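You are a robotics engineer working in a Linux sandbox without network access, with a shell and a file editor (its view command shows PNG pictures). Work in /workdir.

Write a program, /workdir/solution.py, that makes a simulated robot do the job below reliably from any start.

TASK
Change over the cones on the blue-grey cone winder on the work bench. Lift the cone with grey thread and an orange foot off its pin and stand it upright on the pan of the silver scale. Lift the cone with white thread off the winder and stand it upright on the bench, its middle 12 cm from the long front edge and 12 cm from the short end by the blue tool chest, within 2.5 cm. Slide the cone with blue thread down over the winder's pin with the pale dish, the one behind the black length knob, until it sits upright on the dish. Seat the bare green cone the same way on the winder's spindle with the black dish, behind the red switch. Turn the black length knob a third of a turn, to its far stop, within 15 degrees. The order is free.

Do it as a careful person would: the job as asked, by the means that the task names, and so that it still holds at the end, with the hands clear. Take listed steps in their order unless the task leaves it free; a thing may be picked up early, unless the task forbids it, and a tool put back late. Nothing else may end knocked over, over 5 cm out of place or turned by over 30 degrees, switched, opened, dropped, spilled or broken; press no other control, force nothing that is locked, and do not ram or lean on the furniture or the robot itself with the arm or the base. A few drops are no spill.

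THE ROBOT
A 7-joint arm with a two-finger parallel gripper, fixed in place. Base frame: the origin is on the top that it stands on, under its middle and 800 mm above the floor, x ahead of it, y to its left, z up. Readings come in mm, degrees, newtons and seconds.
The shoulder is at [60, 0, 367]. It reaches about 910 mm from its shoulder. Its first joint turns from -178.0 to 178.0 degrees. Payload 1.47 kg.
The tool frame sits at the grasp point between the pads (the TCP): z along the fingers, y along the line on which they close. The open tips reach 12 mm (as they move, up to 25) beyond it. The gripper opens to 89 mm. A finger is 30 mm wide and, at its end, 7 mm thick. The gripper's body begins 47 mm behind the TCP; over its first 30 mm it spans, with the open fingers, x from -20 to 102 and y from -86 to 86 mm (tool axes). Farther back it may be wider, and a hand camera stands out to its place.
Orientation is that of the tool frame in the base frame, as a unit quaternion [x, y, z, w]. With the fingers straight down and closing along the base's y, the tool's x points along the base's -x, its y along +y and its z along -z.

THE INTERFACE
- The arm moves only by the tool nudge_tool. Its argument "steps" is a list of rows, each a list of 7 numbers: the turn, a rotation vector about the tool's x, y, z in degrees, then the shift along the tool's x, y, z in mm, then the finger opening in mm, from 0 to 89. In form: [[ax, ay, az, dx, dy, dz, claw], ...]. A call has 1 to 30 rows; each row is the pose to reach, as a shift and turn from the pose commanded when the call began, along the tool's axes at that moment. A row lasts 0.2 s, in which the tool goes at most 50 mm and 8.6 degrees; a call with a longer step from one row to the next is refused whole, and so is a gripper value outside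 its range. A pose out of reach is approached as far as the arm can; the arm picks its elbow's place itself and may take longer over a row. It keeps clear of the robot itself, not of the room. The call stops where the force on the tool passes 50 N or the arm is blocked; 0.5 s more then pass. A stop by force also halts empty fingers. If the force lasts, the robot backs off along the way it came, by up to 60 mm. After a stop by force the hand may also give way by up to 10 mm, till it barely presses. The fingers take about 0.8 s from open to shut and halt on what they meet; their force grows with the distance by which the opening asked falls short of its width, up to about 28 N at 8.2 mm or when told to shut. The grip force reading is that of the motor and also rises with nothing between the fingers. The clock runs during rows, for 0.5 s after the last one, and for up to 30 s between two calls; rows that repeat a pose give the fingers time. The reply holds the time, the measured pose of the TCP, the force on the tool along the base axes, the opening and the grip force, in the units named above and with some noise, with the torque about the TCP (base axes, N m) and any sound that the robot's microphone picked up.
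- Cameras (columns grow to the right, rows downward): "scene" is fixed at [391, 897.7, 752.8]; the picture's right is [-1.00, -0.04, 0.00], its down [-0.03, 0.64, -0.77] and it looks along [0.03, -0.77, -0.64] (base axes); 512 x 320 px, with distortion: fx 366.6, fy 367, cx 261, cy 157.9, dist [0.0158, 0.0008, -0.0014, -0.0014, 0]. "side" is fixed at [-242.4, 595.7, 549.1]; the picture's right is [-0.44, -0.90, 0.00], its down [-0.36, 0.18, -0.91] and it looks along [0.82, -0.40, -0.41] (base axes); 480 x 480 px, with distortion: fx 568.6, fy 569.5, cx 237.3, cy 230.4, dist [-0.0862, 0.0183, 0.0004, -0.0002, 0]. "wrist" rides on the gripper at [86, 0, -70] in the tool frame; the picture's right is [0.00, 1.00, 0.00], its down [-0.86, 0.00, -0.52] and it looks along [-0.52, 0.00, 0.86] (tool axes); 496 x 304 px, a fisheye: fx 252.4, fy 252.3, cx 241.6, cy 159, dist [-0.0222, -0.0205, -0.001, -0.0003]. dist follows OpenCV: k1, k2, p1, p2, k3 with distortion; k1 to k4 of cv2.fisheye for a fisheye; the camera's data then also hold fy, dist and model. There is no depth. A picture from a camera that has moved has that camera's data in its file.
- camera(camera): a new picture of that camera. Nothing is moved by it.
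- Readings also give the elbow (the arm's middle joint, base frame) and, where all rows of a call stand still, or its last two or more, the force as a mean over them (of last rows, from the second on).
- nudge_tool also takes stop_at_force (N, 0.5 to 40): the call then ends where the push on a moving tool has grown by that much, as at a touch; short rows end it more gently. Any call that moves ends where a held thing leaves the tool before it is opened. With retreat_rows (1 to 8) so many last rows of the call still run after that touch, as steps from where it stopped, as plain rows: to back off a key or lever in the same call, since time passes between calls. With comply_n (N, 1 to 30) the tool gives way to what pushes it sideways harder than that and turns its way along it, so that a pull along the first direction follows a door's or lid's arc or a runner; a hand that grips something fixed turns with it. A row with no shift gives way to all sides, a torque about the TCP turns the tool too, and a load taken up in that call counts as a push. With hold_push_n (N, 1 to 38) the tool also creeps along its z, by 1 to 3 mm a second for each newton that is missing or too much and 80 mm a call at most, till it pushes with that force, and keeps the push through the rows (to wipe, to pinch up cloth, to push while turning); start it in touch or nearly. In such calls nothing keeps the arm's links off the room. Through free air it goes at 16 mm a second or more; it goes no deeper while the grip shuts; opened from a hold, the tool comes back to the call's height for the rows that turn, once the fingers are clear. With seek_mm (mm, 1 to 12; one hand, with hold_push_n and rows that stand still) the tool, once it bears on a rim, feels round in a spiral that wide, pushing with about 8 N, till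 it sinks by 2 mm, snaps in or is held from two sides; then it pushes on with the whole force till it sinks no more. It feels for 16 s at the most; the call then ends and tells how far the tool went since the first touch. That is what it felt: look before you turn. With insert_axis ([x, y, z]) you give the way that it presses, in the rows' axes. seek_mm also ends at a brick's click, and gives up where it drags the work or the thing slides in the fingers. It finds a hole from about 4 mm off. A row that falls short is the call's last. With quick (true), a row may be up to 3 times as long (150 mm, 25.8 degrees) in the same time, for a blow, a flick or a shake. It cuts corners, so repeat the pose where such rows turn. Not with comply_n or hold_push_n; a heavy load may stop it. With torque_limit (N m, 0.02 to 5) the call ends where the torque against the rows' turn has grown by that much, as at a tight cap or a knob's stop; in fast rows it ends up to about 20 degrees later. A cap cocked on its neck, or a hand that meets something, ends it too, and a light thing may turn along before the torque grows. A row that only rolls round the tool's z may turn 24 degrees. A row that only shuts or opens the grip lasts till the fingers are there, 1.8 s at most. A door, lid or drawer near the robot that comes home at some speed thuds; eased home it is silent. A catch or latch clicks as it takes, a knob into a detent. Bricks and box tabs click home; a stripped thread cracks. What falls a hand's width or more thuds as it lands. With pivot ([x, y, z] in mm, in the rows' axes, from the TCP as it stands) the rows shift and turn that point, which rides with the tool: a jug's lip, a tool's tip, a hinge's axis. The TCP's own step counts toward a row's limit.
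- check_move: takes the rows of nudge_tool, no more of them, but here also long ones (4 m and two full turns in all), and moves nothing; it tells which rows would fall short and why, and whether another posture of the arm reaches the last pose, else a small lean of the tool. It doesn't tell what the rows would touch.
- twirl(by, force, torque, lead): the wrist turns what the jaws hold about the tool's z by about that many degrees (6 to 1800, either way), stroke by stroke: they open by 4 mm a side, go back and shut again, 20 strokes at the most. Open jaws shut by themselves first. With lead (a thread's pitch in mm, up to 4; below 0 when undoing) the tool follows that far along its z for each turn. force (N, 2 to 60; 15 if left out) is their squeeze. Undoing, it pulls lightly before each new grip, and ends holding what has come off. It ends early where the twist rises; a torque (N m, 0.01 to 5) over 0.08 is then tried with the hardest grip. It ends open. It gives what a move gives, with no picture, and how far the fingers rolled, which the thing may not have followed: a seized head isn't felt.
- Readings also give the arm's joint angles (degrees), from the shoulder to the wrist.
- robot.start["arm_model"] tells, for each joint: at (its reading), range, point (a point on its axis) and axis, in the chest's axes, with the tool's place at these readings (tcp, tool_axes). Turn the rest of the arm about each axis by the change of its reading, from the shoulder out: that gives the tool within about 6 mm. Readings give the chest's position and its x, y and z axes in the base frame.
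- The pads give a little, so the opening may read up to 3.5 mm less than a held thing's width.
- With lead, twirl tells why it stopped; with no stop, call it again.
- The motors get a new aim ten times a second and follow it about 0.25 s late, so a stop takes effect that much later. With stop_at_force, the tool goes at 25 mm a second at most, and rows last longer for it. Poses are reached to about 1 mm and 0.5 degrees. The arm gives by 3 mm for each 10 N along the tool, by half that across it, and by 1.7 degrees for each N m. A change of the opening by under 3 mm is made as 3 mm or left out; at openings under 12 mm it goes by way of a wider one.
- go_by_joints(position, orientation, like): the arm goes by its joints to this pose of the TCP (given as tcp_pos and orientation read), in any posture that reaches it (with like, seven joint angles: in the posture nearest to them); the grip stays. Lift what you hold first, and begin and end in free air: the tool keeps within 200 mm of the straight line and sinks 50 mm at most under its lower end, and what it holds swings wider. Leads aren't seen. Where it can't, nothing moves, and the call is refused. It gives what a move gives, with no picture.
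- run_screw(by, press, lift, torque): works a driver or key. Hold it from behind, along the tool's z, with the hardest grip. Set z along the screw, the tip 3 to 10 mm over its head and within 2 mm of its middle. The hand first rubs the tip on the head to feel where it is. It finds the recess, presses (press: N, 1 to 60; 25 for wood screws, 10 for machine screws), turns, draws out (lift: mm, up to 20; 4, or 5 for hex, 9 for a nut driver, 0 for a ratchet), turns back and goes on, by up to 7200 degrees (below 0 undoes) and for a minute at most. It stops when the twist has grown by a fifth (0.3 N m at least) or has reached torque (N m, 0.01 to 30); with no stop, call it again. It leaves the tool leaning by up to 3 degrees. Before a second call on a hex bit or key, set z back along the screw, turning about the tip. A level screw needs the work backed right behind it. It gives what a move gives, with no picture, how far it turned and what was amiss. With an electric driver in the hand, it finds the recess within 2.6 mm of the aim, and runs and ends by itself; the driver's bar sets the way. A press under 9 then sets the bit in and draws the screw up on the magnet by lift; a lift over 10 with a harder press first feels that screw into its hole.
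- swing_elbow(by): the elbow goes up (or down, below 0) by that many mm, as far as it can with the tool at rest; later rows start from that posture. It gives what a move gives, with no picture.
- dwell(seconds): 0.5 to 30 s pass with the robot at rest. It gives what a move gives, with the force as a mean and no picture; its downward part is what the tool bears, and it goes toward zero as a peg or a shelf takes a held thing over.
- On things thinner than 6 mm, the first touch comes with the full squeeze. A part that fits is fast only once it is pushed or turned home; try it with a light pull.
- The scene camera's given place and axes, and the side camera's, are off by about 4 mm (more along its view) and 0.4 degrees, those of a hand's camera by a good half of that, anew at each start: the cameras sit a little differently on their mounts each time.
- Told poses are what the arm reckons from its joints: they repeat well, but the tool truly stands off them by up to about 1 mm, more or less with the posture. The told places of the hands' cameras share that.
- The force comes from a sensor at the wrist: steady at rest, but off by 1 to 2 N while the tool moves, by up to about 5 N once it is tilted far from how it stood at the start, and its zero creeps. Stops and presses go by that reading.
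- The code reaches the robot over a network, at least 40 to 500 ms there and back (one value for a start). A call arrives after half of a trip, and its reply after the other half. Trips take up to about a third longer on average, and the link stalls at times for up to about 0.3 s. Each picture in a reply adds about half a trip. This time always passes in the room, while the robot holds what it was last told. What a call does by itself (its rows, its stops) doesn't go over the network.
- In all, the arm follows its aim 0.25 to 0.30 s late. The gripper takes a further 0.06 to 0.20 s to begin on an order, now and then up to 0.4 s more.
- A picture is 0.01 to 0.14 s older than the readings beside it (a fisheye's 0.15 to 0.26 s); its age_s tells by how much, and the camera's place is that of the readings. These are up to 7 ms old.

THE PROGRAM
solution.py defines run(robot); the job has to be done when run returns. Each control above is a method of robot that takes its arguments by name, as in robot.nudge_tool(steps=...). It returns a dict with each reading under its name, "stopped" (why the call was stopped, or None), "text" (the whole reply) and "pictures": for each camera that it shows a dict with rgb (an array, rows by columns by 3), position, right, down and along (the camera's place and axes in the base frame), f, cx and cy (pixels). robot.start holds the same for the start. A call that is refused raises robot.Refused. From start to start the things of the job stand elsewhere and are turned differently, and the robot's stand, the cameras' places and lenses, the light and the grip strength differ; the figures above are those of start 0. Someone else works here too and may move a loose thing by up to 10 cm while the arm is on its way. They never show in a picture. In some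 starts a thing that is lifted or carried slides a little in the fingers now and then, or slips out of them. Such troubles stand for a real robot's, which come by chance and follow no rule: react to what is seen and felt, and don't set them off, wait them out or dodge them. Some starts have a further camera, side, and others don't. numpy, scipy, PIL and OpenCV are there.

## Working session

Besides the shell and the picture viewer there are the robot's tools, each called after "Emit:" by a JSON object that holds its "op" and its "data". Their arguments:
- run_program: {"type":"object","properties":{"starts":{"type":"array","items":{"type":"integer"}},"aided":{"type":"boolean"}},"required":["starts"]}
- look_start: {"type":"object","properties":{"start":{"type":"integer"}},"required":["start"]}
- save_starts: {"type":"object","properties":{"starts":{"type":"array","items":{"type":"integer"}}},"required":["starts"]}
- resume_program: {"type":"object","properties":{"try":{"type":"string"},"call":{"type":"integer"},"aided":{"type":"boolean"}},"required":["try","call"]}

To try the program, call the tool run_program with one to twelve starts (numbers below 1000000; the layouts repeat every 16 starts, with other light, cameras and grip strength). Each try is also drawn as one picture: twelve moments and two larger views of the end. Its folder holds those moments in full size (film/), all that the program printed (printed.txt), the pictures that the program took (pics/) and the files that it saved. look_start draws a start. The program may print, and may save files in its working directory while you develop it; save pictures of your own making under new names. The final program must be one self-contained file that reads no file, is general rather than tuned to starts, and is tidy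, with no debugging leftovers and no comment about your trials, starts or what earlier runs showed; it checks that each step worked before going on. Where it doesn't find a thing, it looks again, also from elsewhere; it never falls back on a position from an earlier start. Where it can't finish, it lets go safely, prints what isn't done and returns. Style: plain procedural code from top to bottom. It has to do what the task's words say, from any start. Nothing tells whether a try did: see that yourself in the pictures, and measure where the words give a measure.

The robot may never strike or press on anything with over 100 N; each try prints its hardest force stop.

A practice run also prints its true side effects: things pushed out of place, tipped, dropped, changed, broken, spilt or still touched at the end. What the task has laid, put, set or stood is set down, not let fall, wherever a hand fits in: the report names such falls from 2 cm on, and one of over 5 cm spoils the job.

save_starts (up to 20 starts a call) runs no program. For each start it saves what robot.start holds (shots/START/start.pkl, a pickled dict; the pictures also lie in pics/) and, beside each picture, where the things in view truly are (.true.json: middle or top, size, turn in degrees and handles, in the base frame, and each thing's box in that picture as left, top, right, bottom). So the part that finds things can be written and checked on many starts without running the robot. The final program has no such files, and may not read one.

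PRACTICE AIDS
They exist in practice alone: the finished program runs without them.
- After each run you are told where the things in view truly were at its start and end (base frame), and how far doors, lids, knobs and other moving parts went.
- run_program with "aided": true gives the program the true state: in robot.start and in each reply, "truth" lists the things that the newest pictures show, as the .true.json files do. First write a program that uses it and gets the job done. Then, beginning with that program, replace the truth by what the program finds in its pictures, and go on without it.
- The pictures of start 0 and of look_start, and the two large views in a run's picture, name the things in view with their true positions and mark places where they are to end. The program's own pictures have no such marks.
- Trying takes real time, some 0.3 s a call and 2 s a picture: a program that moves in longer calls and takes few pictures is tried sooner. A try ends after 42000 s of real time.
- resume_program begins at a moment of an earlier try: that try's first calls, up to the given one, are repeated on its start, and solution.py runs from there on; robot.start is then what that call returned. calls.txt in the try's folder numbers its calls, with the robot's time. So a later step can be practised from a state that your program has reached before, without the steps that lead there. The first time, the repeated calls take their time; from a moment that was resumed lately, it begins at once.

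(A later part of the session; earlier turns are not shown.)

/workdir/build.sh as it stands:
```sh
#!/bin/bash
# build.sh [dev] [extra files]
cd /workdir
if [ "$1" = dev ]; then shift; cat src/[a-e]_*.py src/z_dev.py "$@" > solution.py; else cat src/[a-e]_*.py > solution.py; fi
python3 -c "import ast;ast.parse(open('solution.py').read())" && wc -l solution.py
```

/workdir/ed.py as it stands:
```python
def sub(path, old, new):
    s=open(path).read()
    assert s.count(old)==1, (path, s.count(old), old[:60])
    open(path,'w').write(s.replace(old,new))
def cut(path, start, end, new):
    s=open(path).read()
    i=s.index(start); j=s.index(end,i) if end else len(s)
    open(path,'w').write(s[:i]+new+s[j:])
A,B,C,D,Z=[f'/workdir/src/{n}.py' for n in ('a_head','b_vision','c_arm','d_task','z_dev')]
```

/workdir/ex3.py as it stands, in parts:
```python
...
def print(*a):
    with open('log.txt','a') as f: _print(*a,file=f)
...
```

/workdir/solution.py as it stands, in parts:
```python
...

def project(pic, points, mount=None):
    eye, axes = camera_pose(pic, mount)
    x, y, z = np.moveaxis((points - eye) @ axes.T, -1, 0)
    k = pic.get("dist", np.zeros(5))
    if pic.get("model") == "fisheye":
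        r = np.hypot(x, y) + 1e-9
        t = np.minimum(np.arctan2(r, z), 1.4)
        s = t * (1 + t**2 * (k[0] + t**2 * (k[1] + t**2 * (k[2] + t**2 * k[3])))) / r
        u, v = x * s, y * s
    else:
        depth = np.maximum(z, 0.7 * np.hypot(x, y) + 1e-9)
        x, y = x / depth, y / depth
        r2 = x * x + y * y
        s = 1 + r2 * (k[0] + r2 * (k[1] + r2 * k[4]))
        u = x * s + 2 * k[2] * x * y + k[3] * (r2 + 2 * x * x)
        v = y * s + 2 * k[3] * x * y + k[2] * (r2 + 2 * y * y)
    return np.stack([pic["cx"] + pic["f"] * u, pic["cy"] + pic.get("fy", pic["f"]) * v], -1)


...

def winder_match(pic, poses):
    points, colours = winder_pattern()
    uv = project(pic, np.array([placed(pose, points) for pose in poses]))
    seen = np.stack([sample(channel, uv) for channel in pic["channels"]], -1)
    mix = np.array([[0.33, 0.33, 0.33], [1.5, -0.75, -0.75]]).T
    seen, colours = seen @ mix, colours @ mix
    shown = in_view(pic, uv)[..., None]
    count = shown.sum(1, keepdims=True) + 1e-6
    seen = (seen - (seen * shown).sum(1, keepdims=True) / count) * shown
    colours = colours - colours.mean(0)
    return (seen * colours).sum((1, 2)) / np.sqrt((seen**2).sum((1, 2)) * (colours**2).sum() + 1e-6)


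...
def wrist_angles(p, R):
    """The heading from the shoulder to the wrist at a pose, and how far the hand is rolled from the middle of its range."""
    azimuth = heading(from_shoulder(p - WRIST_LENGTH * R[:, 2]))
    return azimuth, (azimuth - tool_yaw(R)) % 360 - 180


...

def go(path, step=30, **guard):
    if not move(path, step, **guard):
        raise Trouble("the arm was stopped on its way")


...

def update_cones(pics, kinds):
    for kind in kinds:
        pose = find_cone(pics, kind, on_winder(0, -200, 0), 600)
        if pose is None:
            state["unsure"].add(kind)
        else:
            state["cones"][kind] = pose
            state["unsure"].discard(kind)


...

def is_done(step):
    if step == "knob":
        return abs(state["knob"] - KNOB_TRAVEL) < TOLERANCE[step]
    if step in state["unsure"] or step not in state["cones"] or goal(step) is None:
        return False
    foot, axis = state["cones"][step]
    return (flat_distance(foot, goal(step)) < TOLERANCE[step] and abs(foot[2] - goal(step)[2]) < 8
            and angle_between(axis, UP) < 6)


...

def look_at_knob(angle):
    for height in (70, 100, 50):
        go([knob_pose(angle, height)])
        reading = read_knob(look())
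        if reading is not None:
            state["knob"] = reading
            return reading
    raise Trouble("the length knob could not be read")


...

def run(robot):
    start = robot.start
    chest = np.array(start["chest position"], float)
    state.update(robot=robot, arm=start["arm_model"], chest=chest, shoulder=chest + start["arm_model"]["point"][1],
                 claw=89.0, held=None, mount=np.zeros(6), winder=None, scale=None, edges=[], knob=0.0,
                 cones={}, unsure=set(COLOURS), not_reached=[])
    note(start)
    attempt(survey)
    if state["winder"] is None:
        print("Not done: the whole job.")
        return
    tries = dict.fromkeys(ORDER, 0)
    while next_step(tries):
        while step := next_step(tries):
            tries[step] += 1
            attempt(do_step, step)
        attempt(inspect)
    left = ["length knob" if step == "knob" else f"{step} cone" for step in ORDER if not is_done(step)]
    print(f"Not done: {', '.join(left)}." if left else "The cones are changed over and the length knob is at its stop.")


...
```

```bash
cd /workdir && ./build.sh && awk 'length>120{print FILENAME": "FNR": "length}' solution.py; python3 -m pyflakes solution.py 2>&1 | head; python3 - <<'EOF'
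import ast,re,collections
s=open('solution.py').read(); t=ast.parse(s)
names=collections.Counter(re.findall(r'[A-Za-z_]\w*',s))
top=[]
for n in t.body:
    if isinstance(n,(ast.FunctionDef,ast.ClassDef)): top.append(n.name)
    elif isinstance(n,ast.Assign): top+= [x.id for x in ast.walk(n.targets[0]) if isinstance(x,ast.Name)]
    elif isinstance(n,(ast.Import,ast.ImportFrom)): top+=[a.asname or a.name for a in n.names]
print('unused:',[n for n in top if names[n]<2])
for f in [n for n in t.body if isinstance(n,ast.FunctionDef)]:
    st={x.id for x in ast.walk(f) if isinstance(x,ast.Name) and isinstance(x.ctx,ast.Store)}|{a.arg for a in f.args.args}
    ld={x.id for x in ast.walk(f) if isinstance(x,ast.Name) and isinstance(x.ctx,ast.Load)}
    if st-ld-{'_'}: print(f.name,st-ld-{'_'})
print('no docstring:',[f.name for f in t.body if isinstance(f,ast.FunctionDef) and not ast.get_docstring(f)])
print(re.findall(r'\n\n\n\n',s), re.findall(r'(?i).*\b(?:truth|debug|dev|trial|pickle|open\().*',s))
EOF
```

```text
1553 solution.py
solution.py: 636: 124
python3.13: No module named pyflakes
unused: ['run']
no docstring: ['unit', 'rotation', 'rotation_vector', 'spin', 'heading', 'angle_between', 'level', 'flat_distance', 'local', 'on_winder', 'project', 'sample', 'in_view', 'plane_grid', 'winder_match', 'is_lying', 'lowest_point', 'tool_yaw', 'from_shoulder', 'cone_balls', 'ball_gap', 'arm_gap', 'turned', 'note', 'go', 'set_fingers', 'view_pose', 'update_cones', 'distance_moved', 'is_done', 'is_side_grip', 'pin_pose', 'look_at_knob', 'do_step', 'run']
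[] []
```

```bash
cd /workdir && cat > e5.py <<'EOF'
exec(open('ed.py').read())
sub(C,'''"""The heading from the shoulder to the wrist at a pose, and how far the hand is rolled from the middle of its range."""''','''"""The heading from the shoulder to the wrist at a pose, and the hand's roll from the middle of its range."""''')
sub(D,'''def run(robot):
''','''def run(robot):
    """Survey the bench, work through the open steps, and look again till all are seen to be done."""
''')
sub(D,'''def update_cones(pics, kinds):
''','''def update_cones(pics, kinds):
    """Note where these pictures show the cones; those that they don't show count as lost."""
''')
sub(D,'''def is_done(step):
''','''def is_done(step):
    """Whether the step's cone, or the knob, was last seen as the job wants it."""
''')
sub(D,'''def look_at_knob(angle):
''','''def look_at_knob(angle):
    """Read the knob from above, with the hand turned by this angle; from other heights if need be."""
''')
sub(B,'''def winder_match(pic, poses):
''','''def winder_match(pic, poses):
    """How well the picture agrees with the winder's pattern at each pose, from -1 to 1."""
''')
sub(A,'''def project(pic, points, mount=None):
''','''def project(pic, points, mount=None):
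    """The column and row at which points of the base frame show in a picture."""
''')
sub(C,'''def go(path, step=30, **guard):
''','''def go(path, step=30, **guard):
    """A move that has to get to its end."""
''')
EOF
python3 e5.py && ./build.sh && awk 'length>120' solution.py | wc -l && cp solution.py final_v1.py && md5sum solution.py
```

```text
Traceback (most recent call last):
  File "/workdir/e5.py", line 23, in <module>
    sub(A,'''def project(pic, points, mount=None):
    ~~~^^^^^^^^^^^^^^^^^^^^^^^^^^^^^^^^^^^^^^^^^^^
  File "<string>", line 3, in sub
AssertionError: ('/workdir/src/a_head.py', 0, 'def project(pic, points, mount=None):\n')
```

Emit:
{"op": "run_program", "data": {"starts": [4000,4101,4202,4303,4404,4505,4606,4707,4808,4909,5010,5111]}}

```text
start 4000: the program ran to its end; ended at 367 s after 213 calls; force stops 0; side effects: none; picture: runs/014_start4000/film.png
truly, at the start (base frame, mm): wound bobbin cone middle [665.0, 64.0, 169.0], turned -135.0 degrees; bench scale pan top [331.0, 122.0, 18.0], turned -135.0 degrees; thread cone middle [785.0, 184.0, 163.0], turned -135.0 degrees; work bench top top [156.0, -14.0, 0.0], turned -135.0 degrees; thread cone middle [480.0, 385.0, 84.0], turned -57.0 degrees; winder supply pin top [785.0, 184.0, 79.0], turned -135.0 degrees; empty cone middle [298.0, 375.0, 84.0], turned 54.0 degrees; winder spindle seat top [665.0, 64.0, 85.0], turned -135.0 degrees; winder length dial middle [711.0, 279.0, 88.0], turned to 0.0 degrees (shut 0.0, open 120.0); winder switch middle [562.0, 131.0, 88.0], turned to 0.0 degrees (shut 0.0, open 60.0); gauge plunger middle [325.0, -113.0, 183.0], slid to 49.8 (shut 0.0, open 50.0); thickness gauge needle middle [299.0, -91.0, 135.0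], turned to 298.8 degrees (shut -5.0, open 305.0); bench scale middle [318.0, 134.0, 9.0], turned -135.0 degrees; winder spindle middle [665.0, 64.0, 98.0], turned to 0.0 degrees (shut 0.0, open 360.0); bench scale tare button middle [218.0, 156.0, 19.0], slid to -0.0 (shut 0.0, open 2.0)
truly, at the end (base frame, mm): wound bobbin cone middle [332.0, 122.0, 102.0], turned -124.0 degrees; bench scale pan top [331.0, 122.0, 18.0], turned -135.0 degrees; thread cone middle [523.0, 508.0, 84.0], turned -124.0 degrees; work bench top top [156.0, -14.0, 0.0], turned -135.0 degrees; thread cone middle [783.0, 184.0, 163.0], turned 31.0 degrees; winder supply pin top [785.0, 184.0, 79.0], turned -135.0 degrees; empty cone middle [666.0, 63.0, 169.0], turned -3.0 degrees; winder spindle seat top [665.0, 64.0, 85.0], turned -135.0 degrees; winder length dial middle [711.0, 279.0, 88.0], turned to 120.0 degrees (shut 0.0, open 120.0); winder switch middle [562.0, 131.0, 88.0], turned to 0.0 degrees (shut 0.0, open 60.0); bench scale middle [318.0, 134.0, 9.0], turned -135.0 degrees
truly, parts that move: winder length dial turns from 0 (shut) to 120 (open) degrees: 0 at the start, 0 to 120 on the way, 120 at the end; winder switch turns from 0 (shut) to 60 (open) degrees: 0 at the start, 0 to 0 on the way, 0 at the end; gauge plunger slides from 0 (shut) to 50 (open) mm: 49.8 at the start, 49.8 to 49.8 on the way, 49.8 at the end; thickness gauge needle turns from -5 (shut) to 305 (open) degrees: 298.8 at the start, 298.8 to 298.8 on the way, 298.8 at the end; winder spindle turns from 0 (shut) to 360 (open) degrees: 0 at the start, -0.1 to 0 on the way, -0.1 at the end; bench scale tare button slides from 0 (shut) to 2 (open) mm: -0 at the start, -0 to -0 on the way, -0 at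 the end; bench power switch turns from 0 (shut) to 90 (open) degrees: 90 at the start, 90 to 90 on the way, 90 at the end
Trouble: the white cone has slid in the fingers.
Trouble: the blue cone slipped out of the fingers.
Trouble: the blue cone slipped out of the fingers.
The cones are changed over and the length knob is at its stop.

start 4101: the program ran to its end; ended at 208 s after 130 calls; force stops 0; side effects: none; picture: runs/014_start4101/film.png
truly, at the start (base frame, mm): wound bobbin cone middle [665.0, 64.0, 169.0], turned -135.0 degrees; bench scale pan top [331.0, 122.0, 18.0], turned -135.0 degrees; thread cone middle [785.0, 184.0, 163.0], turned -135.0 degrees; work bench top top [156.0, -14.0, 0.0], turned -135.0 degrees; thread cone middle [502.0, 347.0, 84.0], turned -135.0 degrees; winder supply pin top [785.0, 184.0, 79.0], turned -135.0 degrees; empty cone middle [363.0, 317.0, 84.0], turned 44.0 degrees; winder spindle seat top [665.0, 64.0, 85.0], turned -135.0 degrees; winder length dial middle [711.0, 279.0, 88.0], turned to 0.0 degrees (shut 0.0, open 120.0); winder switch middle [562.0, 131.0, 88.0], turned to 0.0 degrees (shut 0.0, open 60.0); bench scale middle [318.0, 134.0, 9.0], turned -135.0 degrees; gauge plunger middle [325.0, -113.0, 183.0], slid to 49.8 (shut 0.0, open 50.0); bench scale tare button middle [218.0, 156.0, 19.0], slid to -0.0 (shut 0.0, open 2.0); thickness gauge needle middle [299.0, -91.0, 135.0], turned to 298.8 degrees (shut -5.0, open 305.0); winder spindle middle [665.0, 64.0, 98.0], turned to 0.0 degrees (shut 0.0, open 360.0)
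truly, at the end (base frame, mm): wound bobbin cone middle [332.0, 122.0, 102.0], turned -117.0 degrees; bench scale pan top [331.0, 122.0, 18.0], turned -135.0 degrees; thread cone middle [522.0, 510.0, 84.0], turned -104.0 degrees; work bench top top [156.0, -14.0, 0.0], turned -135.0 degrees; thread cone middle [784.0, 185.0, 163.0], turned -155.0 degrees; winder supply pin top [785.0, 184.0, 79.0], turned -135.0 degrees; empty cone middle [666.0, 64.0, 169.0], turned 4.0 degrees; winder spindle seat top [665.0, 64.0, 85.0], turned -135.0 degrees; winder length dial middle [711.0, 279.0, 88.0], turned to 120.0 degrees (shut 0.0, open 120.0); winder switch middle [562.0, 131.0, 88.0], turned to 0.0 degrees (shut 0.0, open 60.0); bench scale middle [318.0, 134.0, 9.0], turned -135.0 degrees
truly, parts that move: winder length dial turns from 0 (shut) to 120 (open) degrees: 0 at the start, 0 to 120 on the way, 120 at the end; winder switch turns from 0 (shut) to 60 (open) degrees: 0 at the start, 0 to 0 on the way, 0 at the end; gauge plunger slides from 0 (shut) to 50 (open) mm: 49.8 at the start, 49.8 to 49.8 on the way, 49.8 at the end; bench scale tare button slides from 0 (shut) to 2 (open) mm: -0 at the start, -0 to -0 on the way, -0 at the end; thickness gauge needle turns from -5 (shut) to 305 (open) degrees: 298.8 at the start, 298.8 to 298.8 on the way, 298.8 at the end; winder spindle turns from 0 (shut) to 360 (open) degrees: 0 at the start, 0 to 0.5 on the way, 0.5 at the end; bench power switch turns from 0 (shut) to 90 (open) degrees: 90 at the start, 90 to 90 on the way, 90 at the end
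The cones are changed over and the length knob is at its stop.

start 4202: the program ran to its end; ended at 302 s after 145 calls; force stops 0; side effects: none; picture: runs/014_start4202/film.png
truly, at the start (base frame, mm): wound bobbin cone middle [665.0, 64.0, 169.0], turned -135.0 degrees; bench scale pan top [331.0, 122.0, 18.0], turned -135.0 degrees; thread cone middle [785.0, 184.0, 163.0], turned -135.0 degrees; work bench top top [156.0, -14.0, 0.0], turned -135.0 degrees; thread cone middle [473.0, 384.0, 84.0], turned -131.0 degrees; winder supply pin top [785.0, 184.0, 79.0], turned -135.0 degrees; empty cone middle [351.0, 339.0, 84.0], turned 47.0 degrees; winder spindle seat top [665.0, 64.0, 85.0], turned -135.0 degrees; winder length dial middle [711.0, 279.0, 88.0], turned to 0.0 degrees (shut 0.0, open 120.0); bench scale tare button middle [218.0, 156.0, 19.0], slid to -0.0 (shut 0.0, open 2.0)
truly, at the end (base frame, mm): wound bobbin cone middle [331.0, 119.0, 102.0], turned -110.0 degrees; bench scale pan top [331.0, 122.0, 18.0], turned -135.0 degrees; thread cone middle [522.0, 507.0, 84.0], turned -123.0 degrees; work bench top top [156.0, -14.0, 0.0], turned -135.0 degrees; thread cone middle [788.0, 182.0, 163.0], turned -156.0 degrees; winder supply pin top [785.0, 184.0, 79.0], turned -135.0 degrees; empty cone middle [665.0, 64.0, 169.0], turned 2.0 degrees; winder spindle seat top [665.0, 64.0, 85.0], turned -135.0 degrees; winder length dial middle [711.0, 279.0, 88.0], turned to 120.0 degrees (shut 0.0, open 120.0); winder switch middle [562.0, 131.0, 88.0], turned to 0.0 degrees (shut 0.0, open 60.0); bench scale middle [318.0, 134.0, 9.0], turned -135.0 degrees
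truly, parts that move: winder length dial turns from 0 (shut) to 120 (open) degrees: 0 at the start, 0 to 120 on the way, 120 at the end; bench scale tare button slides from 0 (shut) to 2 (open) mm: -0 at the start, -0 to -0 on the way, -0 at the end; winder switch turns from 0 (shut) to 60 (open) degrees: 0 at the start, 0 to 0 on the way, 0 at the end; gauge plunger slides from 0 (shut) to 50 (open) mm: 49.8 at the start, 49.8 to 49.8 on the way, 49.8 at the end; winder spindle turns from 0 (shut) to 360 (open) degrees: 0 at the start, -0.4 to 0.4 on the way, 0.1 at the end; bench power switch turns from 0 (shut) to 90 (open) degrees: 90 at the start, 90 to 90 on the way, 90 at the end; thickness gauge needle turns from -5 (shut) to 305 (open) degrees: 298.8 at the start, 298.8 to 298.8 on the way, 298.8 at the end
Trouble: the grey cone slipped out of the fingers.
The cones are changed over and the length knob is at its stop.

start 4303: the program ran to its end; ended at 217 s after 124 calls; force stops 0; side effects: none; picture: runs/014_start4303/film.png
truly, at the start (base frame, mm): wound bobbin cone middle [665.0, 134.0, 169.0], turned -135.0 degrees; bench scale pan top [331.0, 192.0, 18.0], turned -135.0 degrees; thread cone middle [740.0, 215.0, 162.0], turned 139.0 degrees; work bench top top [156.0, 57.0, 0.0], turned -135.0 degrees; thread cone middle [502.0, 395.0, 84.0], turned -83.0 degrees; winder supply pin top [785.0, 255.0, 79.0], turned -135.0 degrees; empty cone middle [339.0, 410.0, 84.0], turned -135.0 degrees; winder spindle seat top [665.0, 134.0, 85.0], turned -135.0 degrees; winder length dial middle [711.0, 350.0, 88.0], turned to 0.0 degrees (shut 0.0, open 120.0); winder switch middle [562.0, 202.0, 88.0], turned to 0.0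 degrees (shut 0.0, open 60.0)
truly, at the end (base frame, mm): wound bobbin cone middle [330.0, 193.0, 102.0], turned -113.0 degrees; bench scale pan top [331.0, 192.0, 18.0], turned -135.0 degrees; thread cone middle [522.0, 579.0, 84.0], turned 172.0 degrees; work bench top top [156.0, 57.0, 0.0], turned -135.0 degrees; thread cone middle [786.0, 256.0, 163.0], turned -106.0 degrees; winder supply pin top [785.0, 255.0, 79.0], turned -135.0 degrees; empty cone middle [665.0, 136.0, 169.0], turned 177.0 degrees; winder spindle seat top [665.0, 134.0, 85.0], turned -135.0 degrees; winder length dial middle [711.0, 350.0, 88.0], turned to 120.0 degrees (shut 0.0, open 120.0); winder switch middle [562.0, 202.0, 88.0], turned to 0.0 degrees (shut 0.0, open 60.0); bench scale middle [318.0, 205.0, 9.0], turned -135.0 degrees
truly, parts that move: winder length dial turns from 0 (shut) to 120 (open) degrees: 0 at the start, 0 to 120 on the way, 120 at the end; winder switch turns from 0 (shut) to 60 (open) degrees: 0 at the start, 0 to 0 on the way, 0 at the end; bench scale tare button slides from 0 (shut) to 2 (open) mm: -0 at the start, -0 to -0 on the way, -0 at the end; gauge plunger slides from 0 (shut) to 50 (open) mm: 49.8 at the start, 49.8 to 49.8 on the way, 49.8 at the end; thickness gauge needle turns from -5 (shut) to 305 (open) degrees: 298.8 at the start, 298.8 to 298.8 on the way, 298.8 at the end; winder spindle turns from 0 (shut) to 360 (open) degrees: 0 at the start, -0.2 to 0.2 on the way, 0.1 at the end; bench power switch turns from 0 (shut) to 90 (open) degrees: 90 at the start, 90 to 90 on the way, 90 at the end
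The cones are changed over and the length knob is at its stop.

start 4404: the program ran to its end; ended at 203 s after 124 calls; force stops 0; side effects: none; picture: runs/014_start4404/film.png
truly, at the start (base frame, mm): wound bobbin cone middle [665.0, 134.0, 169.0], turned -135.0 degrees; bench scale pan top [331.0, 192.0, 18.0], turned -135.0 degrees; thread cone middle [731.0, 228.0, 162.0], turned 136.0 degrees; work bench top top [156.0, 57.0, 0.0], turned -135.0 degrees; thread cone middle [502.0, 417.0, 84.0], turned -135.0 degrees; winder supply pin top [785.0, 255.0, 79.0], turned -135.0 degrees; empty cone middle [339.0, 410.0, 84.0], turned -135.0 degrees; winder spindle seat top [665.0, 134.0, 85.0], turned -135.0 degrees; winder length dial middle [711.0, 350.0, 88.0], turned to 0.0 degrees (shut 0.0, open 120.0); winder switch middle [562.0, 202.0, 88.0], turned to 0.0 degrees (shut 0.0, open 60.0); winder spindle middle [665.0, 134.0, 98.0], turned to 0.0 degrees (shut 0.0, open 360.0); gauge plunger middle [325.0, -42.0, 183.0], slid to 49.8 (shut 0.0, open 50.0); thickness gauge needle middle [299.0, -21.0, 135.0], turned to 298.8 degrees (shut -5.0, open 305.0); bench scale middle [318.0, 205.0, 9.0], turned -135.0 degrees
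truly, at the end (base frame, mm): wound bobbin cone middle [333.0, 192.0, 102.0], turned -115.0 degrees; bench scale pan top [331.0, 192.0, 18.0], turned -135.0 degrees; thread cone middle [522.0, 578.0, 84.0], turned 164.0 degrees; work bench top top [156.0, 57.0, 0.0], turned -135.0 degrees; thread cone middle [785.0, 255.0, 163.0], turned -161.0 degrees; winder supply pin top [785.0, 255.0, 79.0], turned -135.0 degrees; empty cone middle [665.0, 134.0, 169.0], turned 176.0 degrees; winder spindle seat top [665.0, 134.0, 85.0], turned -135.0 degrees; winder length dial middle [711.0, 350.0, 88.0], turned to 120.0 degrees (shut 0.0, open 120.0); winder switch middle [562.0, 202.0, 88.0], turned to 0.0 degrees (shut 0.0, open 60.0); bench scale middle [318.0, 205.0, 9.0], turned -135.0 degrees
truly, parts that move: winder length dial turns from 0 (shut) to 120 (open) degrees: 0 at the start, 0 to 120 on the way, 120 at the end; winder switch turns from 0 (shut) to 60 (open) degrees: 0 at the start, 0 to 0 on the way, 0 at the end; winder spindle turns from 0 (shut) to 360 (open) degrees: 0 at the start, -0.2 to 0.4 on the way, 0.4 at the end; gauge plunger slides from 0 (shut) to 50 (open) mm: 49.8 at the start, 49.8 to 49.8 on the way, 49.8 at the end; thickness gauge needle turns from -5 (shut) to 305 (open) degrees: 298.8 at the start, 298.8 to 298.8 on the way, 298.8 at the end; bench scale tare button slides from 0 (shut) to 2 (open) mm: -0 at the start, -0 to -0 on the way, -0 at the end; bench power switch turns from 0 (shut) to 90 (open) degrees: 90 at the start, 90 to 90 on the way, 90 at the end
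The cones are changed over and the length knob is at its stop.

start 4505: the program ran to its end; ended at 244 s after 149 calls; force stops 0; side effects: none; picture: runs/014_start4505/film.png
truly, at the start (base frame, mm): wound bobbin cone middle [594.0, 64.0, 169.0], turned -135.0 degrees; bench scale pan top [260.0, 122.0, 18.0], turned -135.0 degrees; thread cone middle [714.0, 184.0, 163.0], turned -135.0 degrees; work bench top top [85.0, -14.0, 0.0], turned -135.0 degrees; thread cone middle [384.0, 385.0, 84.0], turned 48.0 degrees; winder supply pin top [714.0, 184.0, 79.0], turned -135.0 degrees; empty cone middle [269.0, 339.0, 84.0], turned -135.0 degrees; winder spindle seat top [594.0, 64.0, 85.0], turned -135.0 degrees; winder length dial middle [640.0, 279.0, 88.0], turned to 0.0 degrees (shut 0.0, open 120.0); gauge plunger middle [255.0, -113.0, 183.0], slid to 49.8 (shut 0.0, open 50.0); winder switch middle [491.0, 131.0, 88.0], turned to 0.0 degrees (shut 0.0, open 60.0); winder spindle middle [594.0, 64.0, 98.0], turned to 0.0 degrees (shut 0.0, open 360.0); bench scale middle [247.0, 134.0, 9.0], turned -135.0 degrees; winder plug middle [564.0, -211.0, 70.0], turned -135.0 degrees; bench power switch middle [509.0, -311.0, 144.0], turned to 90.0 degrees (shut 0.0, open 90.0); cone winder cord middle [574.0, -112.0, 9.0]
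truly, at the end (base frame, mm): wound bobbin cone middle [262.0, 120.0, 102.0], turned -111.0 degrees; bench scale pan top [260.0, 122.0, 18.0], turned -135.0 degrees; thread cone middle [451.0, 507.0, 84.0], turned -119.0 degrees; work bench top top [85.0, -14.0, 0.0], turned -135.0 degrees; thread cone middle [713.0, 184.0, 163.0], turned 10.0 degrees; winder supply pin top [714.0, 184.0, 79.0], turned -135.0 degrees; empty cone middle [594.0, 63.0, 169.0], turned 171.0 degrees; winder spindle seat top [594.0, 64.0, 85.0], turned -135.0 degrees; winder length dial middle [640.0, 279.0, 88.0], turned to 120.0 degrees (shut 0.0, open 120.0); winder switch middle [491.0, 131.0, 88.0], turned to 0.0 degrees (shut 0.0, open 60.0); bench scale middle [247.0, 134.0, 9.0], turned -135.0 degrees
truly, parts that move: winder length dial turns from 0 (shut) to 120 (open) degrees: 0 at the start, 0 to 120 on the way, 120 at the end; gauge plunger slides from 0 (shut) to 50 (open) mm: 49.8 at the start, 49.8 to 49.8 on the way, 49.8 at the end; winder switch turns from 0 (shut) to 60 (open) degrees: 0 at the start, 0 to 0 on the way, 0 at the end; winder spindle turns from 0 (shut) to 360 (open) degrees: 0 at the start, -0.1 to 0.2 on the way, 0.2 at the end; bench power switch turns from 0 (shut) to 90 (open) degrees: 90 at the start, 90 to 90 on the way, 90 at the end; bench scale tare button slides from 0 (shut) to 2 (open) mm: -0 at the start, -0 to -0 on the way, -0 at the end; thickness gauge needle turns from -5 (shut) to 305 (open) degrees: 298.8 at the start, 298.8 to 298.8 on the way, 298.8 at the end
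Trouble: the green cone has slid in the fingers.
The cones are changed over and the length knob is at its stop.

start 4606: the program ran to its end; ended at 211 s after 129 calls; force stops 0; side effects: none; picture: runs/014_start4606/film.png
truly, at the start (base frame, mm): wound bobbin cone middle [629.0, 99.0, 169.0], turned -135.0 degrees; bench scale pan top [296.0, 157.0, 18.0], turned -135.0 degrees; thread cone middle [728.0, 168.0, 162.0], turned 151.0 degrees; work bench top top [120.0, 21.0, 0.0], turned -135.0 degrees; thread cone middle [467.0, 382.0, 84.0], turned -135.0 degrees; winder supply pin top [749.0, 219.0, 79.0], turned -135.0 degrees; empty cone middle [310.0, 405.0, 84.0], turned -173.0 degrees; winder spindle seat top [629.0, 99.0, 85.0], turned -135.0 degrees; winder length dial middle [675.0, 315.0, 88.0], turned to 0.0 degrees (shut 0.0, open 120.0); gauge plunger middle [290.0, -78.0, 183.0], slid to 49.8 (shut 0.0, open 50.0); bench power switch middle [545.0, -276.0, 144.0], turned to 90.0 degrees (shut 0.0, open 90.0); winder plug middle [600.0, -175.0, 70.0], turned -135.0 degrees; winder switch middle [527.0, 166.0, 88.0], turned to 0.0 degrees (shut 0.0, open 60.0); winder spindle middle [629.0, 99.0, 98.0], turned to 0.0 degrees (shut 0.0, open 360.0)
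truly, at the end (base frame, mm): wound bobbin cone middle [296.0, 155.0, 102.0], turned -113.0 degrees; bench scale pan top [296.0, 157.0, 18.0], turned -135.0 degrees; thread cone middle [488.0, 544.0, 84.0], turned -149.0 degrees; work bench top top [120.0, 21.0, 0.0], turned -135.0 degrees; thread cone middle [750.0, 219.0, 163.0], turned -161.0 degrees; winder supply pin top [749.0, 219.0, 79.0], turned -135.0 degrees; empty cone middle [629.0, 100.0, 169.0], turned 145.0 degrees; winder spindle seat top [629.0, 99.0, 85.0], turned -135.0 degrees; winder length dial middle [675.0, 315.0, 88.0], turned to 120.0 degrees (shut 0.0, open 120.0); winder switch middle [527.0, 166.0, 88.0], turned to 0.0 degrees (shut 0.0, open 60.0); bench scale middle [283.0, 170.0, 9.0], turned -135.0 degrees
truly, parts that move: winder length dial turns from 0 (shut) to 120 (open) degrees: 0 at the start, 0 to 120 on the way, 120 at the end; gauge plunger slides from 0 (shut) to 50 (open) mm: 49.8 at the start, 49.8 to 49.8 on the way, 49.8 at the end; bench power switch turns from 0 (shut) to 90 (open) degrees: 90 at the start, 90 to 90 on the way, 90 at the end; winder switch turns from 0 (shut) to 60 (open) degrees: 0 at the start, 0 to 0 on the way, 0 at the end; winder spindle turns from 0 (shut) to 360 (open) degrees: 0 at the start, -0.6 to 0.2 on the way, 0.2 at the end; bench scale tare button slides from 0 (shut) to 2 (open) mm: -0 at the start, -0 to -0 on the way, -0 at the end; thickness gauge needle turns from -5 (shut) to 305 (open) degrees: 298.8 at the start, 298.8 to 298.8 on the way, 298.8 at the end
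The cones are changed over and the length knob is at its stop.

start 4707: the program ran to its end; ended at 215 s after 135 calls; force stops 0; side effects: none; picture: runs/014_start4707/film.png
truly, at the start (base frame, mm): wound bobbin cone middle [665.0, 64.0, 169.0], turned -135.0 degrees; bench scale pan top [331.0, 122.0, 18.0], turned -135.0 degrees; thread cone middle [785.0, 184.0, 163.0], turned -135.0 degrees; work bench top top [156.0, -14.0, 0.0], turned -135.0 degrees; thread cone middle [523.0, 348.0, 84.0], turned 134.0 degrees; winder supply pin top [785.0, 184.0, 79.0], turned -135.0 degrees; empty cone middle [382.0, 321.0, 84.0], turned -119.0 degrees; winder spindle seat top [665.0, 64.0, 85.0], turned -135.0 degrees; winder length dial middle [711.0, 279.0, 88.0], turned to 0.0 degrees (shut 0.0, open 120.0); gauge plunger middle [325.0, -113.0, 183.0], slid to 49.8 (shut 0.0, open 50.0); winder switch middle [562.0, 131.0, 88.0], turned to 0.0 degrees (shut 0.0, open 60.0); winder spindle middle [665.0, 64.0, 98.0], turned to 0.0 degrees (shut 0.0, open 360.0); bench scale middle [318.0, 134.0, 9.0], turned -135.0 degrees
truly, at the end (base frame, mm): wound bobbin cone middle [332.0, 122.0, 102.0], turned -117.0 degrees; bench scale pan top [331.0, 122.0, 18.0], turned -135.0 degrees; thread cone middle [523.0, 509.0, 84.0], turned -105.0 degrees; work bench top top [156.0, -14.0, 0.0], turned -135.0 degrees; thread cone middle [784.0, 184.0, 163.0], turned 115.0 degrees; winder supply pin top [785.0, 184.0, 79.0], turned -135.0 degrees; empty cone middle [666.0, 63.0, 169.0], turned -157.0 degrees; winder spindle seat top [665.0, 64.0, 85.0], turned -135.0 degrees; winder length dial middle [711.0, 279.0, 88.0], turned to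 120.0 degrees (shut 0.0, open 120.0); winder switch middle [562.0, 131.0, 88.0], turned to 0.0 degrees (shut 0.0, open 60.0); bench scale middle [318.0, 134.0, 9.0], turned -135.0 degrees
truly, parts that move: winder length dial turns from 0 (shut) to 120 (open) degrees: 0 at the start, 0 to 120 on the way, 120 at the end; gauge plunger slides from 0 (shut) to 50 (open) mm: 49.8 at the start, 49.8 to 49.8 on the way, 49.8 at the end; winder switch turns from 0 (shut) to 60 (open) degrees: 0 at the start, 0 to 0 on the way, 0 at the end; winder spindle turns from 0 (shut) to 360 (open) degrees: 0 at the start, -0.2 to 0 on the way, -0.2 at the end; bench scale tare button slides from 0 (shut) to 2 (open) mm: -0 at the start, -0 to -0 on the way, -0 at the end; thickness gauge needle turns from -5 (shut) to 305 (open) degrees: 298.8 at the start, 298.8 to 298.8 on the way, 298.8 at the end; bench power switch turns from 0 (shut) to 90 (open) degrees: 90 at the start, 90 to 90 on the way, 90 at the end
The cones are changed over and the length knob is at its stop.

start 4808: the program ran to its end; ended at 296 s after 177 calls; force stops 0; side effects: none; picture: runs/014_start4808/film.png
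truly, at the start (base frame, mm): wound bobbin cone middle [629.0, 99.0, 169.0], turned -135.0 degrees; bench scale pan top [296.0, 157.0, 18.0], turned -135.0 degrees; thread cone middle [749.0, 219.0, 163.0], turned -135.0 degrees; work bench top top [120.0, 21.0, 0.0], turned -135.0 degrees; thread cone middle [411.0, 436.0, 84.0], turned 119.0 degrees; winder supply pin top [749.0, 219.0, 79.0], turned -135.0 degrees; empty cone middle [304.0, 375.0, 84.0], turned -135.0 degrees; winder spindle seat top [629.0, 99.0, 85.0], turned -135.0 degrees; winder length dial middle [675.0, 315.0, 88.0], turned to 0.0 degrees (shut 0.0, open 120.0); winder switch middle [527.0, 166.0, 88.0], turned to 0.0 degrees (shut 0.0, open 60.0); gauge plunger middle [290.0, -78.0, 183.0], slid to 49.8 (shut 0.0, open 50.0); winder spindle middle [629.0, 99.0, 98.0], turned to 0.0 degrees (shut 0.0, open 360.0)
truly, at the end (base frame, mm): wound bobbin cone middle [296.0, 157.0, 102.0], turned -115.0 degrees; bench scale pan top [296.0, 157.0, 18.0], turned -135.0 degrees; thread cone middle [488.0, 543.0, 84.0], turned 146.0 degrees; work bench top top [120.0, 21.0, 0.0], turned -135.0 degrees; thread cone middle [749.0, 219.0, 163.0], turned 87.0 degrees; winder supply pin top [749.0, 219.0, 79.0], turned -135.0 degrees; empty cone middle [631.0, 98.0, 169.0], turned 176.0 degrees; winder spindle seat top [629.0, 99.0, 85.0], turned -135.0 degrees; winder length dial middle [675.0, 315.0, 88.0], turned to 120.0 degrees (shut 0.0, open 120.0); winder switch middle [527.0, 166.0, 88.0], turned to 0.0 degrees (shut 0.0, open 60.0); bench scale middle [283.0, 170.0, 9.0], turned -135.0 degrees
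truly, parts that move: winder length dial turns from 0 (shut) to 120 (open) degrees: 0 at the start, 0 to 120 on the way, 120 at the end; winder switch turns from 0 (shut) to 60 (open) degrees: 0 at the start, 0 to 0 on the way, 0 at the end; gauge plunger slides from 0 (shut) to 50 (open) mm: 49.8 at the start, 49.8 to 49.8 on the way, 49.8 at the end; winder spindle turns from 0 (shut) to 360 (open) degrees: 0 at the start, 0 to 0.5 on the way, 0.5 at the end; bench scale tare button slides from 0 (shut) to 2 (open) mm: -0 at the start, -0 to -0 on the way, -0 at the end; thickness gauge needle turns from -5 (shut) to 305 (open) degrees: 298.8 at the start, 298.8 to 298.8 on the way, 298.8 at the end; bench power switch turns from 0 (shut) to 90 (open) degrees: 90 at the start, 90 to 90 on the way, 90 at the end
Trouble: the white cone slipped out of the fingers.
The cones are changed over and the length knob is at its stop.

start 4909: the program ran to its end; ended at 313 s after 165 calls; force stops 0; side effects: none; picture: runs/014_start4909/film.png
truly, at the start (base frame, mm): wound bobbin cone middle [629.0, 99.0, 169.0], turned -135.0 degrees; bench scale pan top [296.0, 157.0, 18.0], turned -135.0 degrees; thread cone middle [749.0, 219.0, 163.0], turned -135.0 degrees; work bench top top [120.0, 21.0, 0.0], turned -135.0 degrees; thread cone middle [467.0, 382.0, 84.0], turned -135.0 degrees; winder supply pin top [749.0, 219.0, 79.0], turned -135.0 degrees; empty cone middle [331.0, 351.0, 84.0], turned 33.0 degrees; winder spindle seat top [629.0, 99.0, 85.0], turned -135.0 degrees; winder length dial middle [675.0, 315.0, 88.0], turned to 0.0 degrees (shut 0.0, open 120.0); winder switch middle [527.0, 166.0, 88.0], turned to 0.0 degrees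 (shut 0.0, open 60.0); winder spindle middle [629.0, 99.0, 98.0], turned to 0.0 degrees (shut 0.0, open 360.0); gauge plunger middle [290.0, -78.0, 183.0], slid to 49.8 (shut 0.0, open 50.0); thickness gauge needle middle [264.0, -56.0, 135.0], turned to 298.8 degrees (shut -5.0, open 305.0); bench scale middle [283.0, 170.0, 9.0], turned -135.0 degrees; cone winder cord middle [609.0, -77.0, 9.0]; winder plug middle [600.0, -175.0, 70.0], turned -135.0 degrees
truly, at the end (base frame, mm): wound bobbin cone middle [296.0, 156.0, 102.0], turned -111.0 degrees; bench scale pan top [296.0, 157.0, 18.0], turned -135.0 degrees; thread cone middle [490.0, 544.0, 84.0], turned -99.0 degrees; work bench top top [120.0, 21.0, 0.0], turned -135.0 degrees; thread cone middle [749.0, 220.0, 163.0], turned 176.0 degrees; winder supply pin top [749.0, 219.0, 79.0], turned -135.0 degrees; empty cone middle [630.0, 100.0, 169.0], turned -6.0 degrees; winder spindle seat top [629.0, 99.0, 85.0], turned -135.0 degrees; winder length dial middle [675.0, 315.0, 88.0], turned to 120.0 degrees (shut 0.0, open 120.0); winder switch middle [527.0, 166.0, 88.0], turned to 0.0 degrees (shut 0.0, open 60.0); bench scale middle [283.0, 170.0, 9.0], turned -135.0 degrees
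truly, parts that move: winder length dial turns from 0 (shut) to 120 (open) degrees: 0 at the start, 0 to 120 on the way, 120 at the end; winder switch turns from 0 (shut) to 60 (open) degrees: 0 at the start, 0 to 0 on the way, 0 at the end; winder spindle turns from 0 (shut) to 360 (open) degrees: 0 at the start, -0.6 to 0 on the way, -0.3 at the end; gauge plunger slides from 0 (shut) to 50 (open) mm: 49.8 at the start, 49.8 to 49.8 on the way, 49.8 at the end; thickness gauge needle turns from -5 (shut) to 305 (open) degrees: 298.8 at the start, 298.8 to 298.8 on the way, 298.8 at the end; bench scale tare button slides from 0 (shut) to 2 (open) mm: -0 at the start, -0 to -0 on the way, -0 at the end; bench power switch turns from 0 (shut) to 90 (open) degrees: 90 at the start, 90 to 90 on the way, 90 at the end
Trouble: the blue cone slipped out of the fingers.
The cones are changed over and the length knob is at its stop.

start 5010: the program ran to its end; ended at 243 s after 146 calls; force stops 0; side effects: none; picture: runs/014_start5010/film.png
truly, at the start (base frame, mm): wound bobbin cone middle [629.0, 99.0, 169.0], turned -135.0 degrees; bench scale pan top [296.0, 157.0, 18.0], turned -135.0 degrees; thread cone middle [749.0, 219.0, 163.0], turned -135.0 degrees; work bench top top [120.0, 21.0, 0.0], turned -135.0 degrees; thread cone middle [435.0, 426.0, 84.0], turned -52.0 degrees; winder supply pin top [749.0, 219.0, 79.0], turned -135.0 degrees; empty cone middle [304.0, 375.0, 84.0], turned -135.0 degrees; winder spindle seat top [629.0, 99.0, 85.0], turned -135.0 degrees; winder length dial middle [675.0, 315.0, 88.0], turned to 0.0 degrees (shut 0.0, open 120.0); bench scale tare button middle [183.0, 192.0, 19.0], slid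 to -0.0 (shut 0.0, open 2.0); bench scale middle [283.0, 170.0, 9.0], turned -135.0 degrees; gauge plunger middle [290.0, -78.0, 183.0], slid to 49.8 (shut 0.0, open 50.0); winder switch middle [527.0, 166.0, 88.0], turned to 0.0 degrees (shut 0.0, open 60.0)
truly, at the end (base frame, mm): wound bobbin cone middle [296.0, 159.0, 102.0], turned -111.0 degrees; bench scale pan top [296.0, 157.0, 18.0], turned -135.0 degrees; thread cone middle [488.0, 545.0, 84.0], turned -131.0 degrees; work bench top top [120.0, 21.0, 0.0], turned -135.0 degrees; thread cone middle [750.0, 219.0, 163.0], turned -87.0 degrees; winder supply pin top [749.0, 219.0, 79.0], turned -135.0 degrees; empty cone middle [629.0, 99.0, 169.0], turned 176.0 degrees; winder spindle seat top [629.0, 99.0, 85.0], turned -135.0 degrees; winder length dial middle [675.0, 315.0, 88.0], turned to 120.0 degrees (shut 0.0, open 120.0); winder switch middle [527.0, 166.0, 88.0], turned to 0.0 degrees (shut 0.0, open 60.0); bench scale middle [283.0, 170.0, 9.0], turned -135.0 degrees
truly, parts that move: winder length dial turns from 0 (shut) to 120 (open) degrees: 0 at the start, 0 to 120 on the way, 120 at the end; bench scale tare button slides from 0 (shut) to 2 (open) mm: -0 at the start, -0 to -0 on the way, -0 at the end; gauge plunger slides from 0 (shut) to 50 (open) mm: 49.8 at the start, 49.8 to 49.8 on the way, 49.8 at the end; winder switch turns from 0 (shut) to 60 (open) degrees: 0 at the start, 0 to 0 on the way, 0 at the end; thickness gauge needle turns from -5 (shut) to 305 (open) degrees: 298.8 at the start, 298.8 to 298.8 on the way, 298.8 at the end; winder spindle turns from 0 (shut) to 360 (open) degrees: 0 at the start, -0.7 to 2 on the way, 2 at the end; bench power switch turns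 from 0 (shut) to 90 (open) degrees: 90 at the start, 90 to 90 on the way, 90 at the end
Trouble: the blue cone has slid in the fingers.
The cones are changed over and the length knob is at its stop.

start 5111: the program ran to its end; ended at 199 s after 122 calls; force stops 0; side effects: none; picture: runs/014_start5111/film.png
truly, at the start (base frame, mm): wound bobbin cone middle [629.0, 99.0, 169.0], turned -135.0 degrees; bench scale pan top [296.0, 157.0, 18.0], turned -135.0 degrees; thread cone middle [727.0, 171.0, 162.0], turned 43.0 degrees; work bench top top [120.0, 21.0, 0.0], turned -135.0 degrees; thread cone middle [467.0, 382.0, 84.0], turned -135.0 degrees; winder supply pin top [749.0, 219.0, 79.0], turned -135.0 degrees; empty cone middle [348.0, 331.0, 84.0], turned -151.0 degrees; winder spindle seat top [629.0, 99.0, 85.0], turned -135.0 degrees; winder length dial middle [675.0, 315.0, 88.0], turned to 0.0 degrees (shut 0.0, open 120.0); gauge plunger middle [290.0, -78.0, 183.0], slid to 49.8 (shut 0.0, open 50.0); bench power switch middle [545.0, -276.0, 144.0], turned to 90.0 degrees (shut 0.0, open 90.0); winder plug middle [600.0, -175.0, 70.0], turned -135.0 degrees; rubber stamp middle [354.0, -297.0, 39.0], turned -45.0 degrees; printer lid middle [306.0, -405.0, 97.0], turned to -0.0 degrees (shut 0.0, open 105.0); print button middle [227.0, -371.0, 97.0], slid to -0.0 (shut 0.0, open 5.0); winder spindle middle [629.0, 99.0, 98.0], turned to 0.0 degrees (shut 0.0, open 360.0)
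truly, at the end (base frame, mm): wound bobbin cone middle [295.0, 159.0, 102.0], turned -111.0 degrees; bench scale pan top [296.0, 157.0, 18.0], turned -135.0 degrees; thread cone middle [487.0, 546.0, 84.0], turned 100.0 degrees; work bench top top [120.0, 21.0, 0.0], turned -135.0 degrees; thread cone middle [752.0, 220.0, 163.0], turned -162.0 degrees; winder supply pin top [749.0, 219.0, 79.0], turned -135.0 degrees; empty cone middle [630.0, 100.0, 169.0], turned 172.0 degrees; winder spindle seat top [629.0, 99.0, 85.0], turned -135.0 degrees; winder length dial middle [675.0, 315.0, 88.0], turned to 120.0 degrees (shut 0.0, open 120.0); winder switch middle [527.0, 166.0, 88.0], turned to 0.0 degrees (shut 0.0, open 60.0); bench scale middle [283.0, 170.0, 9.0], turned -135.0 degrees
truly, parts that move: winder length dial turns from 0 (shut) to 120 (open) degrees: 0 at the start, 0 to 120 on the way, 120 at the end; gauge plunger slides from 0 (shut) to 50 (open) mm: 49.8 at the start, 49.8 to 49.8 on the way, 49.8 at the end; bench power switch turns from 0 (shut) to 90 (open) degrees: 90 at the start, 90 to 90 on the way, 90 at the end; printer lid turns from 0 (shut) to 105 (open) degrees: -0 at the start, -0 to -0 on the way, -0 at the end; print button slides from 0 (shut) to 5 (open) mm: -0 at the start, -0 to -0 on the way, -0 at the end; winder spindle turns from 0 (shut) to 360 (open) degrees: 0 at the start, 0 to 1.1 on the way, 1.1 at the end; winder switch turns from 0 (shut) to 60 (open) degrees: 0 at the start, 0 to 0 on the way, 0 at the end; bench scale tare button slides from 0 (shut) to 2 (open) mm: -0 at the start, -0 to -0 on the way, -0 at the end
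The cones are changed over and the length knob is at its stop.
```

```bash
cd /workdir && ls && cat build.sh && wc -l src/*.py solution.py && grep -n "^def project\|^def go(" -A6 src/*.py && awk 'length>120 {print FILENAME": "FNR": "length}' solution.py src/*.py
```

```text
build.sh
core0.py
dev.py
e1.py
e2.py
e3.py
e4.py
e5.py
ed.py
ex1.py
ex2.py
ex3.py
lg.sh
lib_dev.py
mock.py
pics
plan0.py
runmock.sh
runs
shots
solution.py
src
src_006
start0
t1.py
t10.py
t11.py
t12.py
t13.py
t14.py
t2.py
t20.py
t21.py
t22.py
t23.py
t24.py
t3.py
t4.py
t5.py
t6.py
t7.py
t8.py
t9.py
#!/bin/bash
# build.sh [dev] [extra files]
cd /workdir
if [ "$1" = dev ]; then shift; cat src/[a-e]_*.py src/z_dev.py "$@" > solution.py; else cat src/[a-e]_*.py > solution.py; fi
python3 -c "import ast;ast.parse(open('solution.py').read())" && wc -l solution.py
   150 src/a_head.py
   460 src/b_vision.py
   335 src/c_arm.py
   613 src/d_task.py
    27 src/x_tip.py
    58 src/z_dev.py
  1553 solution.py
  3196 total
src/b_vision.py:14:def project(pic, points, mount=None):
src/b_vision.py-15-    eye, axes = camera_pose(pic, mount)
src/b_vision.py-16-    x, y, z = np.moveaxis((points - eye) @ axes.T, -1, 0)
src/b_vision.py-17-    k = pic.get("dist", np.zeros(5))
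src/b_vision.py-18-    if pic.get("model") == "fisheye":
src/b_vision.py-19-        r = np.hypot(x, y) + 1e-9
src/b_vision.py-20-        t = np.minimum(np.arctan2(r, z), 1.4)
--
src/c_arm.py:271:def go(path, step=30, **guard):
src/c_arm.py-272-    if not move(path, step, **guard):
src/c_arm.py-273-        raise Trouble("the arm was stopped on its way")
src/c_arm.py-274-
src/c_arm.py-275-
src/c_arm.py-276-def set_fingers(opening):
src/c_arm.py-277-    state["claw"] = float(opening)
solution.py: 636: 124
src/z_dev.py: 11: 191
src/z_dev.py: 25: 204
src/z_dev.py: 26: 126
src/z_dev.py: 32: 148
src/z_dev.py: 34: 145
src/z_dev.py: 40: 126
src/z_dev.py: 46: 162
src/z_dev.py: 47: 303
src/z_dev.py: 53: 184
src/z_dev.py: 54: 287
```

```bash
cd /workdir && cat ed.py && cat e5.py
```

```text
def sub(path, old, new):
    s=open(path).read()
    assert s.count(old)==1, (path, s.count(old), old[:60])
    open(path,'w').write(s.replace(old,new))
def cut(path, start, end, new):
    s=open(path).read()
    i=s.index(start); j=s.index(end,i) if end else len(s)
    open(path,'w').write(s[:i]+new+s[j:])
A,B,C,D,Z=[f'/workdir/src/{n}.py' for n in ('a_head','b_vision','c_arm','d_task','z_dev')]
exec(open('ed.py').read())
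sub(C,'''"""The heading from the shoulder to the wrist at a pose, and how far the hand is rolled from the middle of its range."""''','''"""The heading from the shoulder to the wrist at a pose, and the hand's roll from the middle of its range."""''')
sub(D,'''def run(robot):
''','''def run(robot):
    """Survey the bench, work through the open steps, and look again till all are seen to be done."""
''')
sub(D,'''def update_cones(pics, kinds):
''','''def update_cones(pics, kinds):
    """Note where these pictures show the cones; those that they don't show count as lost."""
''')
sub(D,'''def is_done(step):
''','''def is_done(step):
    """Whether the step's cone, or the knob, was last seen as the job wants it."""
''')
sub(D,'''def look_at_knob(angle):
''','''def look_at_knob(angle):
    """Read the knob from above, with the hand turned by this angle; from other heights if need be."""
''')
sub(B,'''def winder_match(pic, poses):
''','''def winder_match(pic, poses):
    """How well the picture agrees with the winder's pattern at each pose, from -1 to 1."""
''')
sub(A,'''def project(pic, points, mount=None):
''','''def project(pic, points, mount=None):
    """The column and row at which points of the base frame show in a picture."""
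''')
sub(C,'''def go(path, step=30, **guard):
''','''def go(path, step=30, **guard):
    """A move that has to get to its end."""
''')
```

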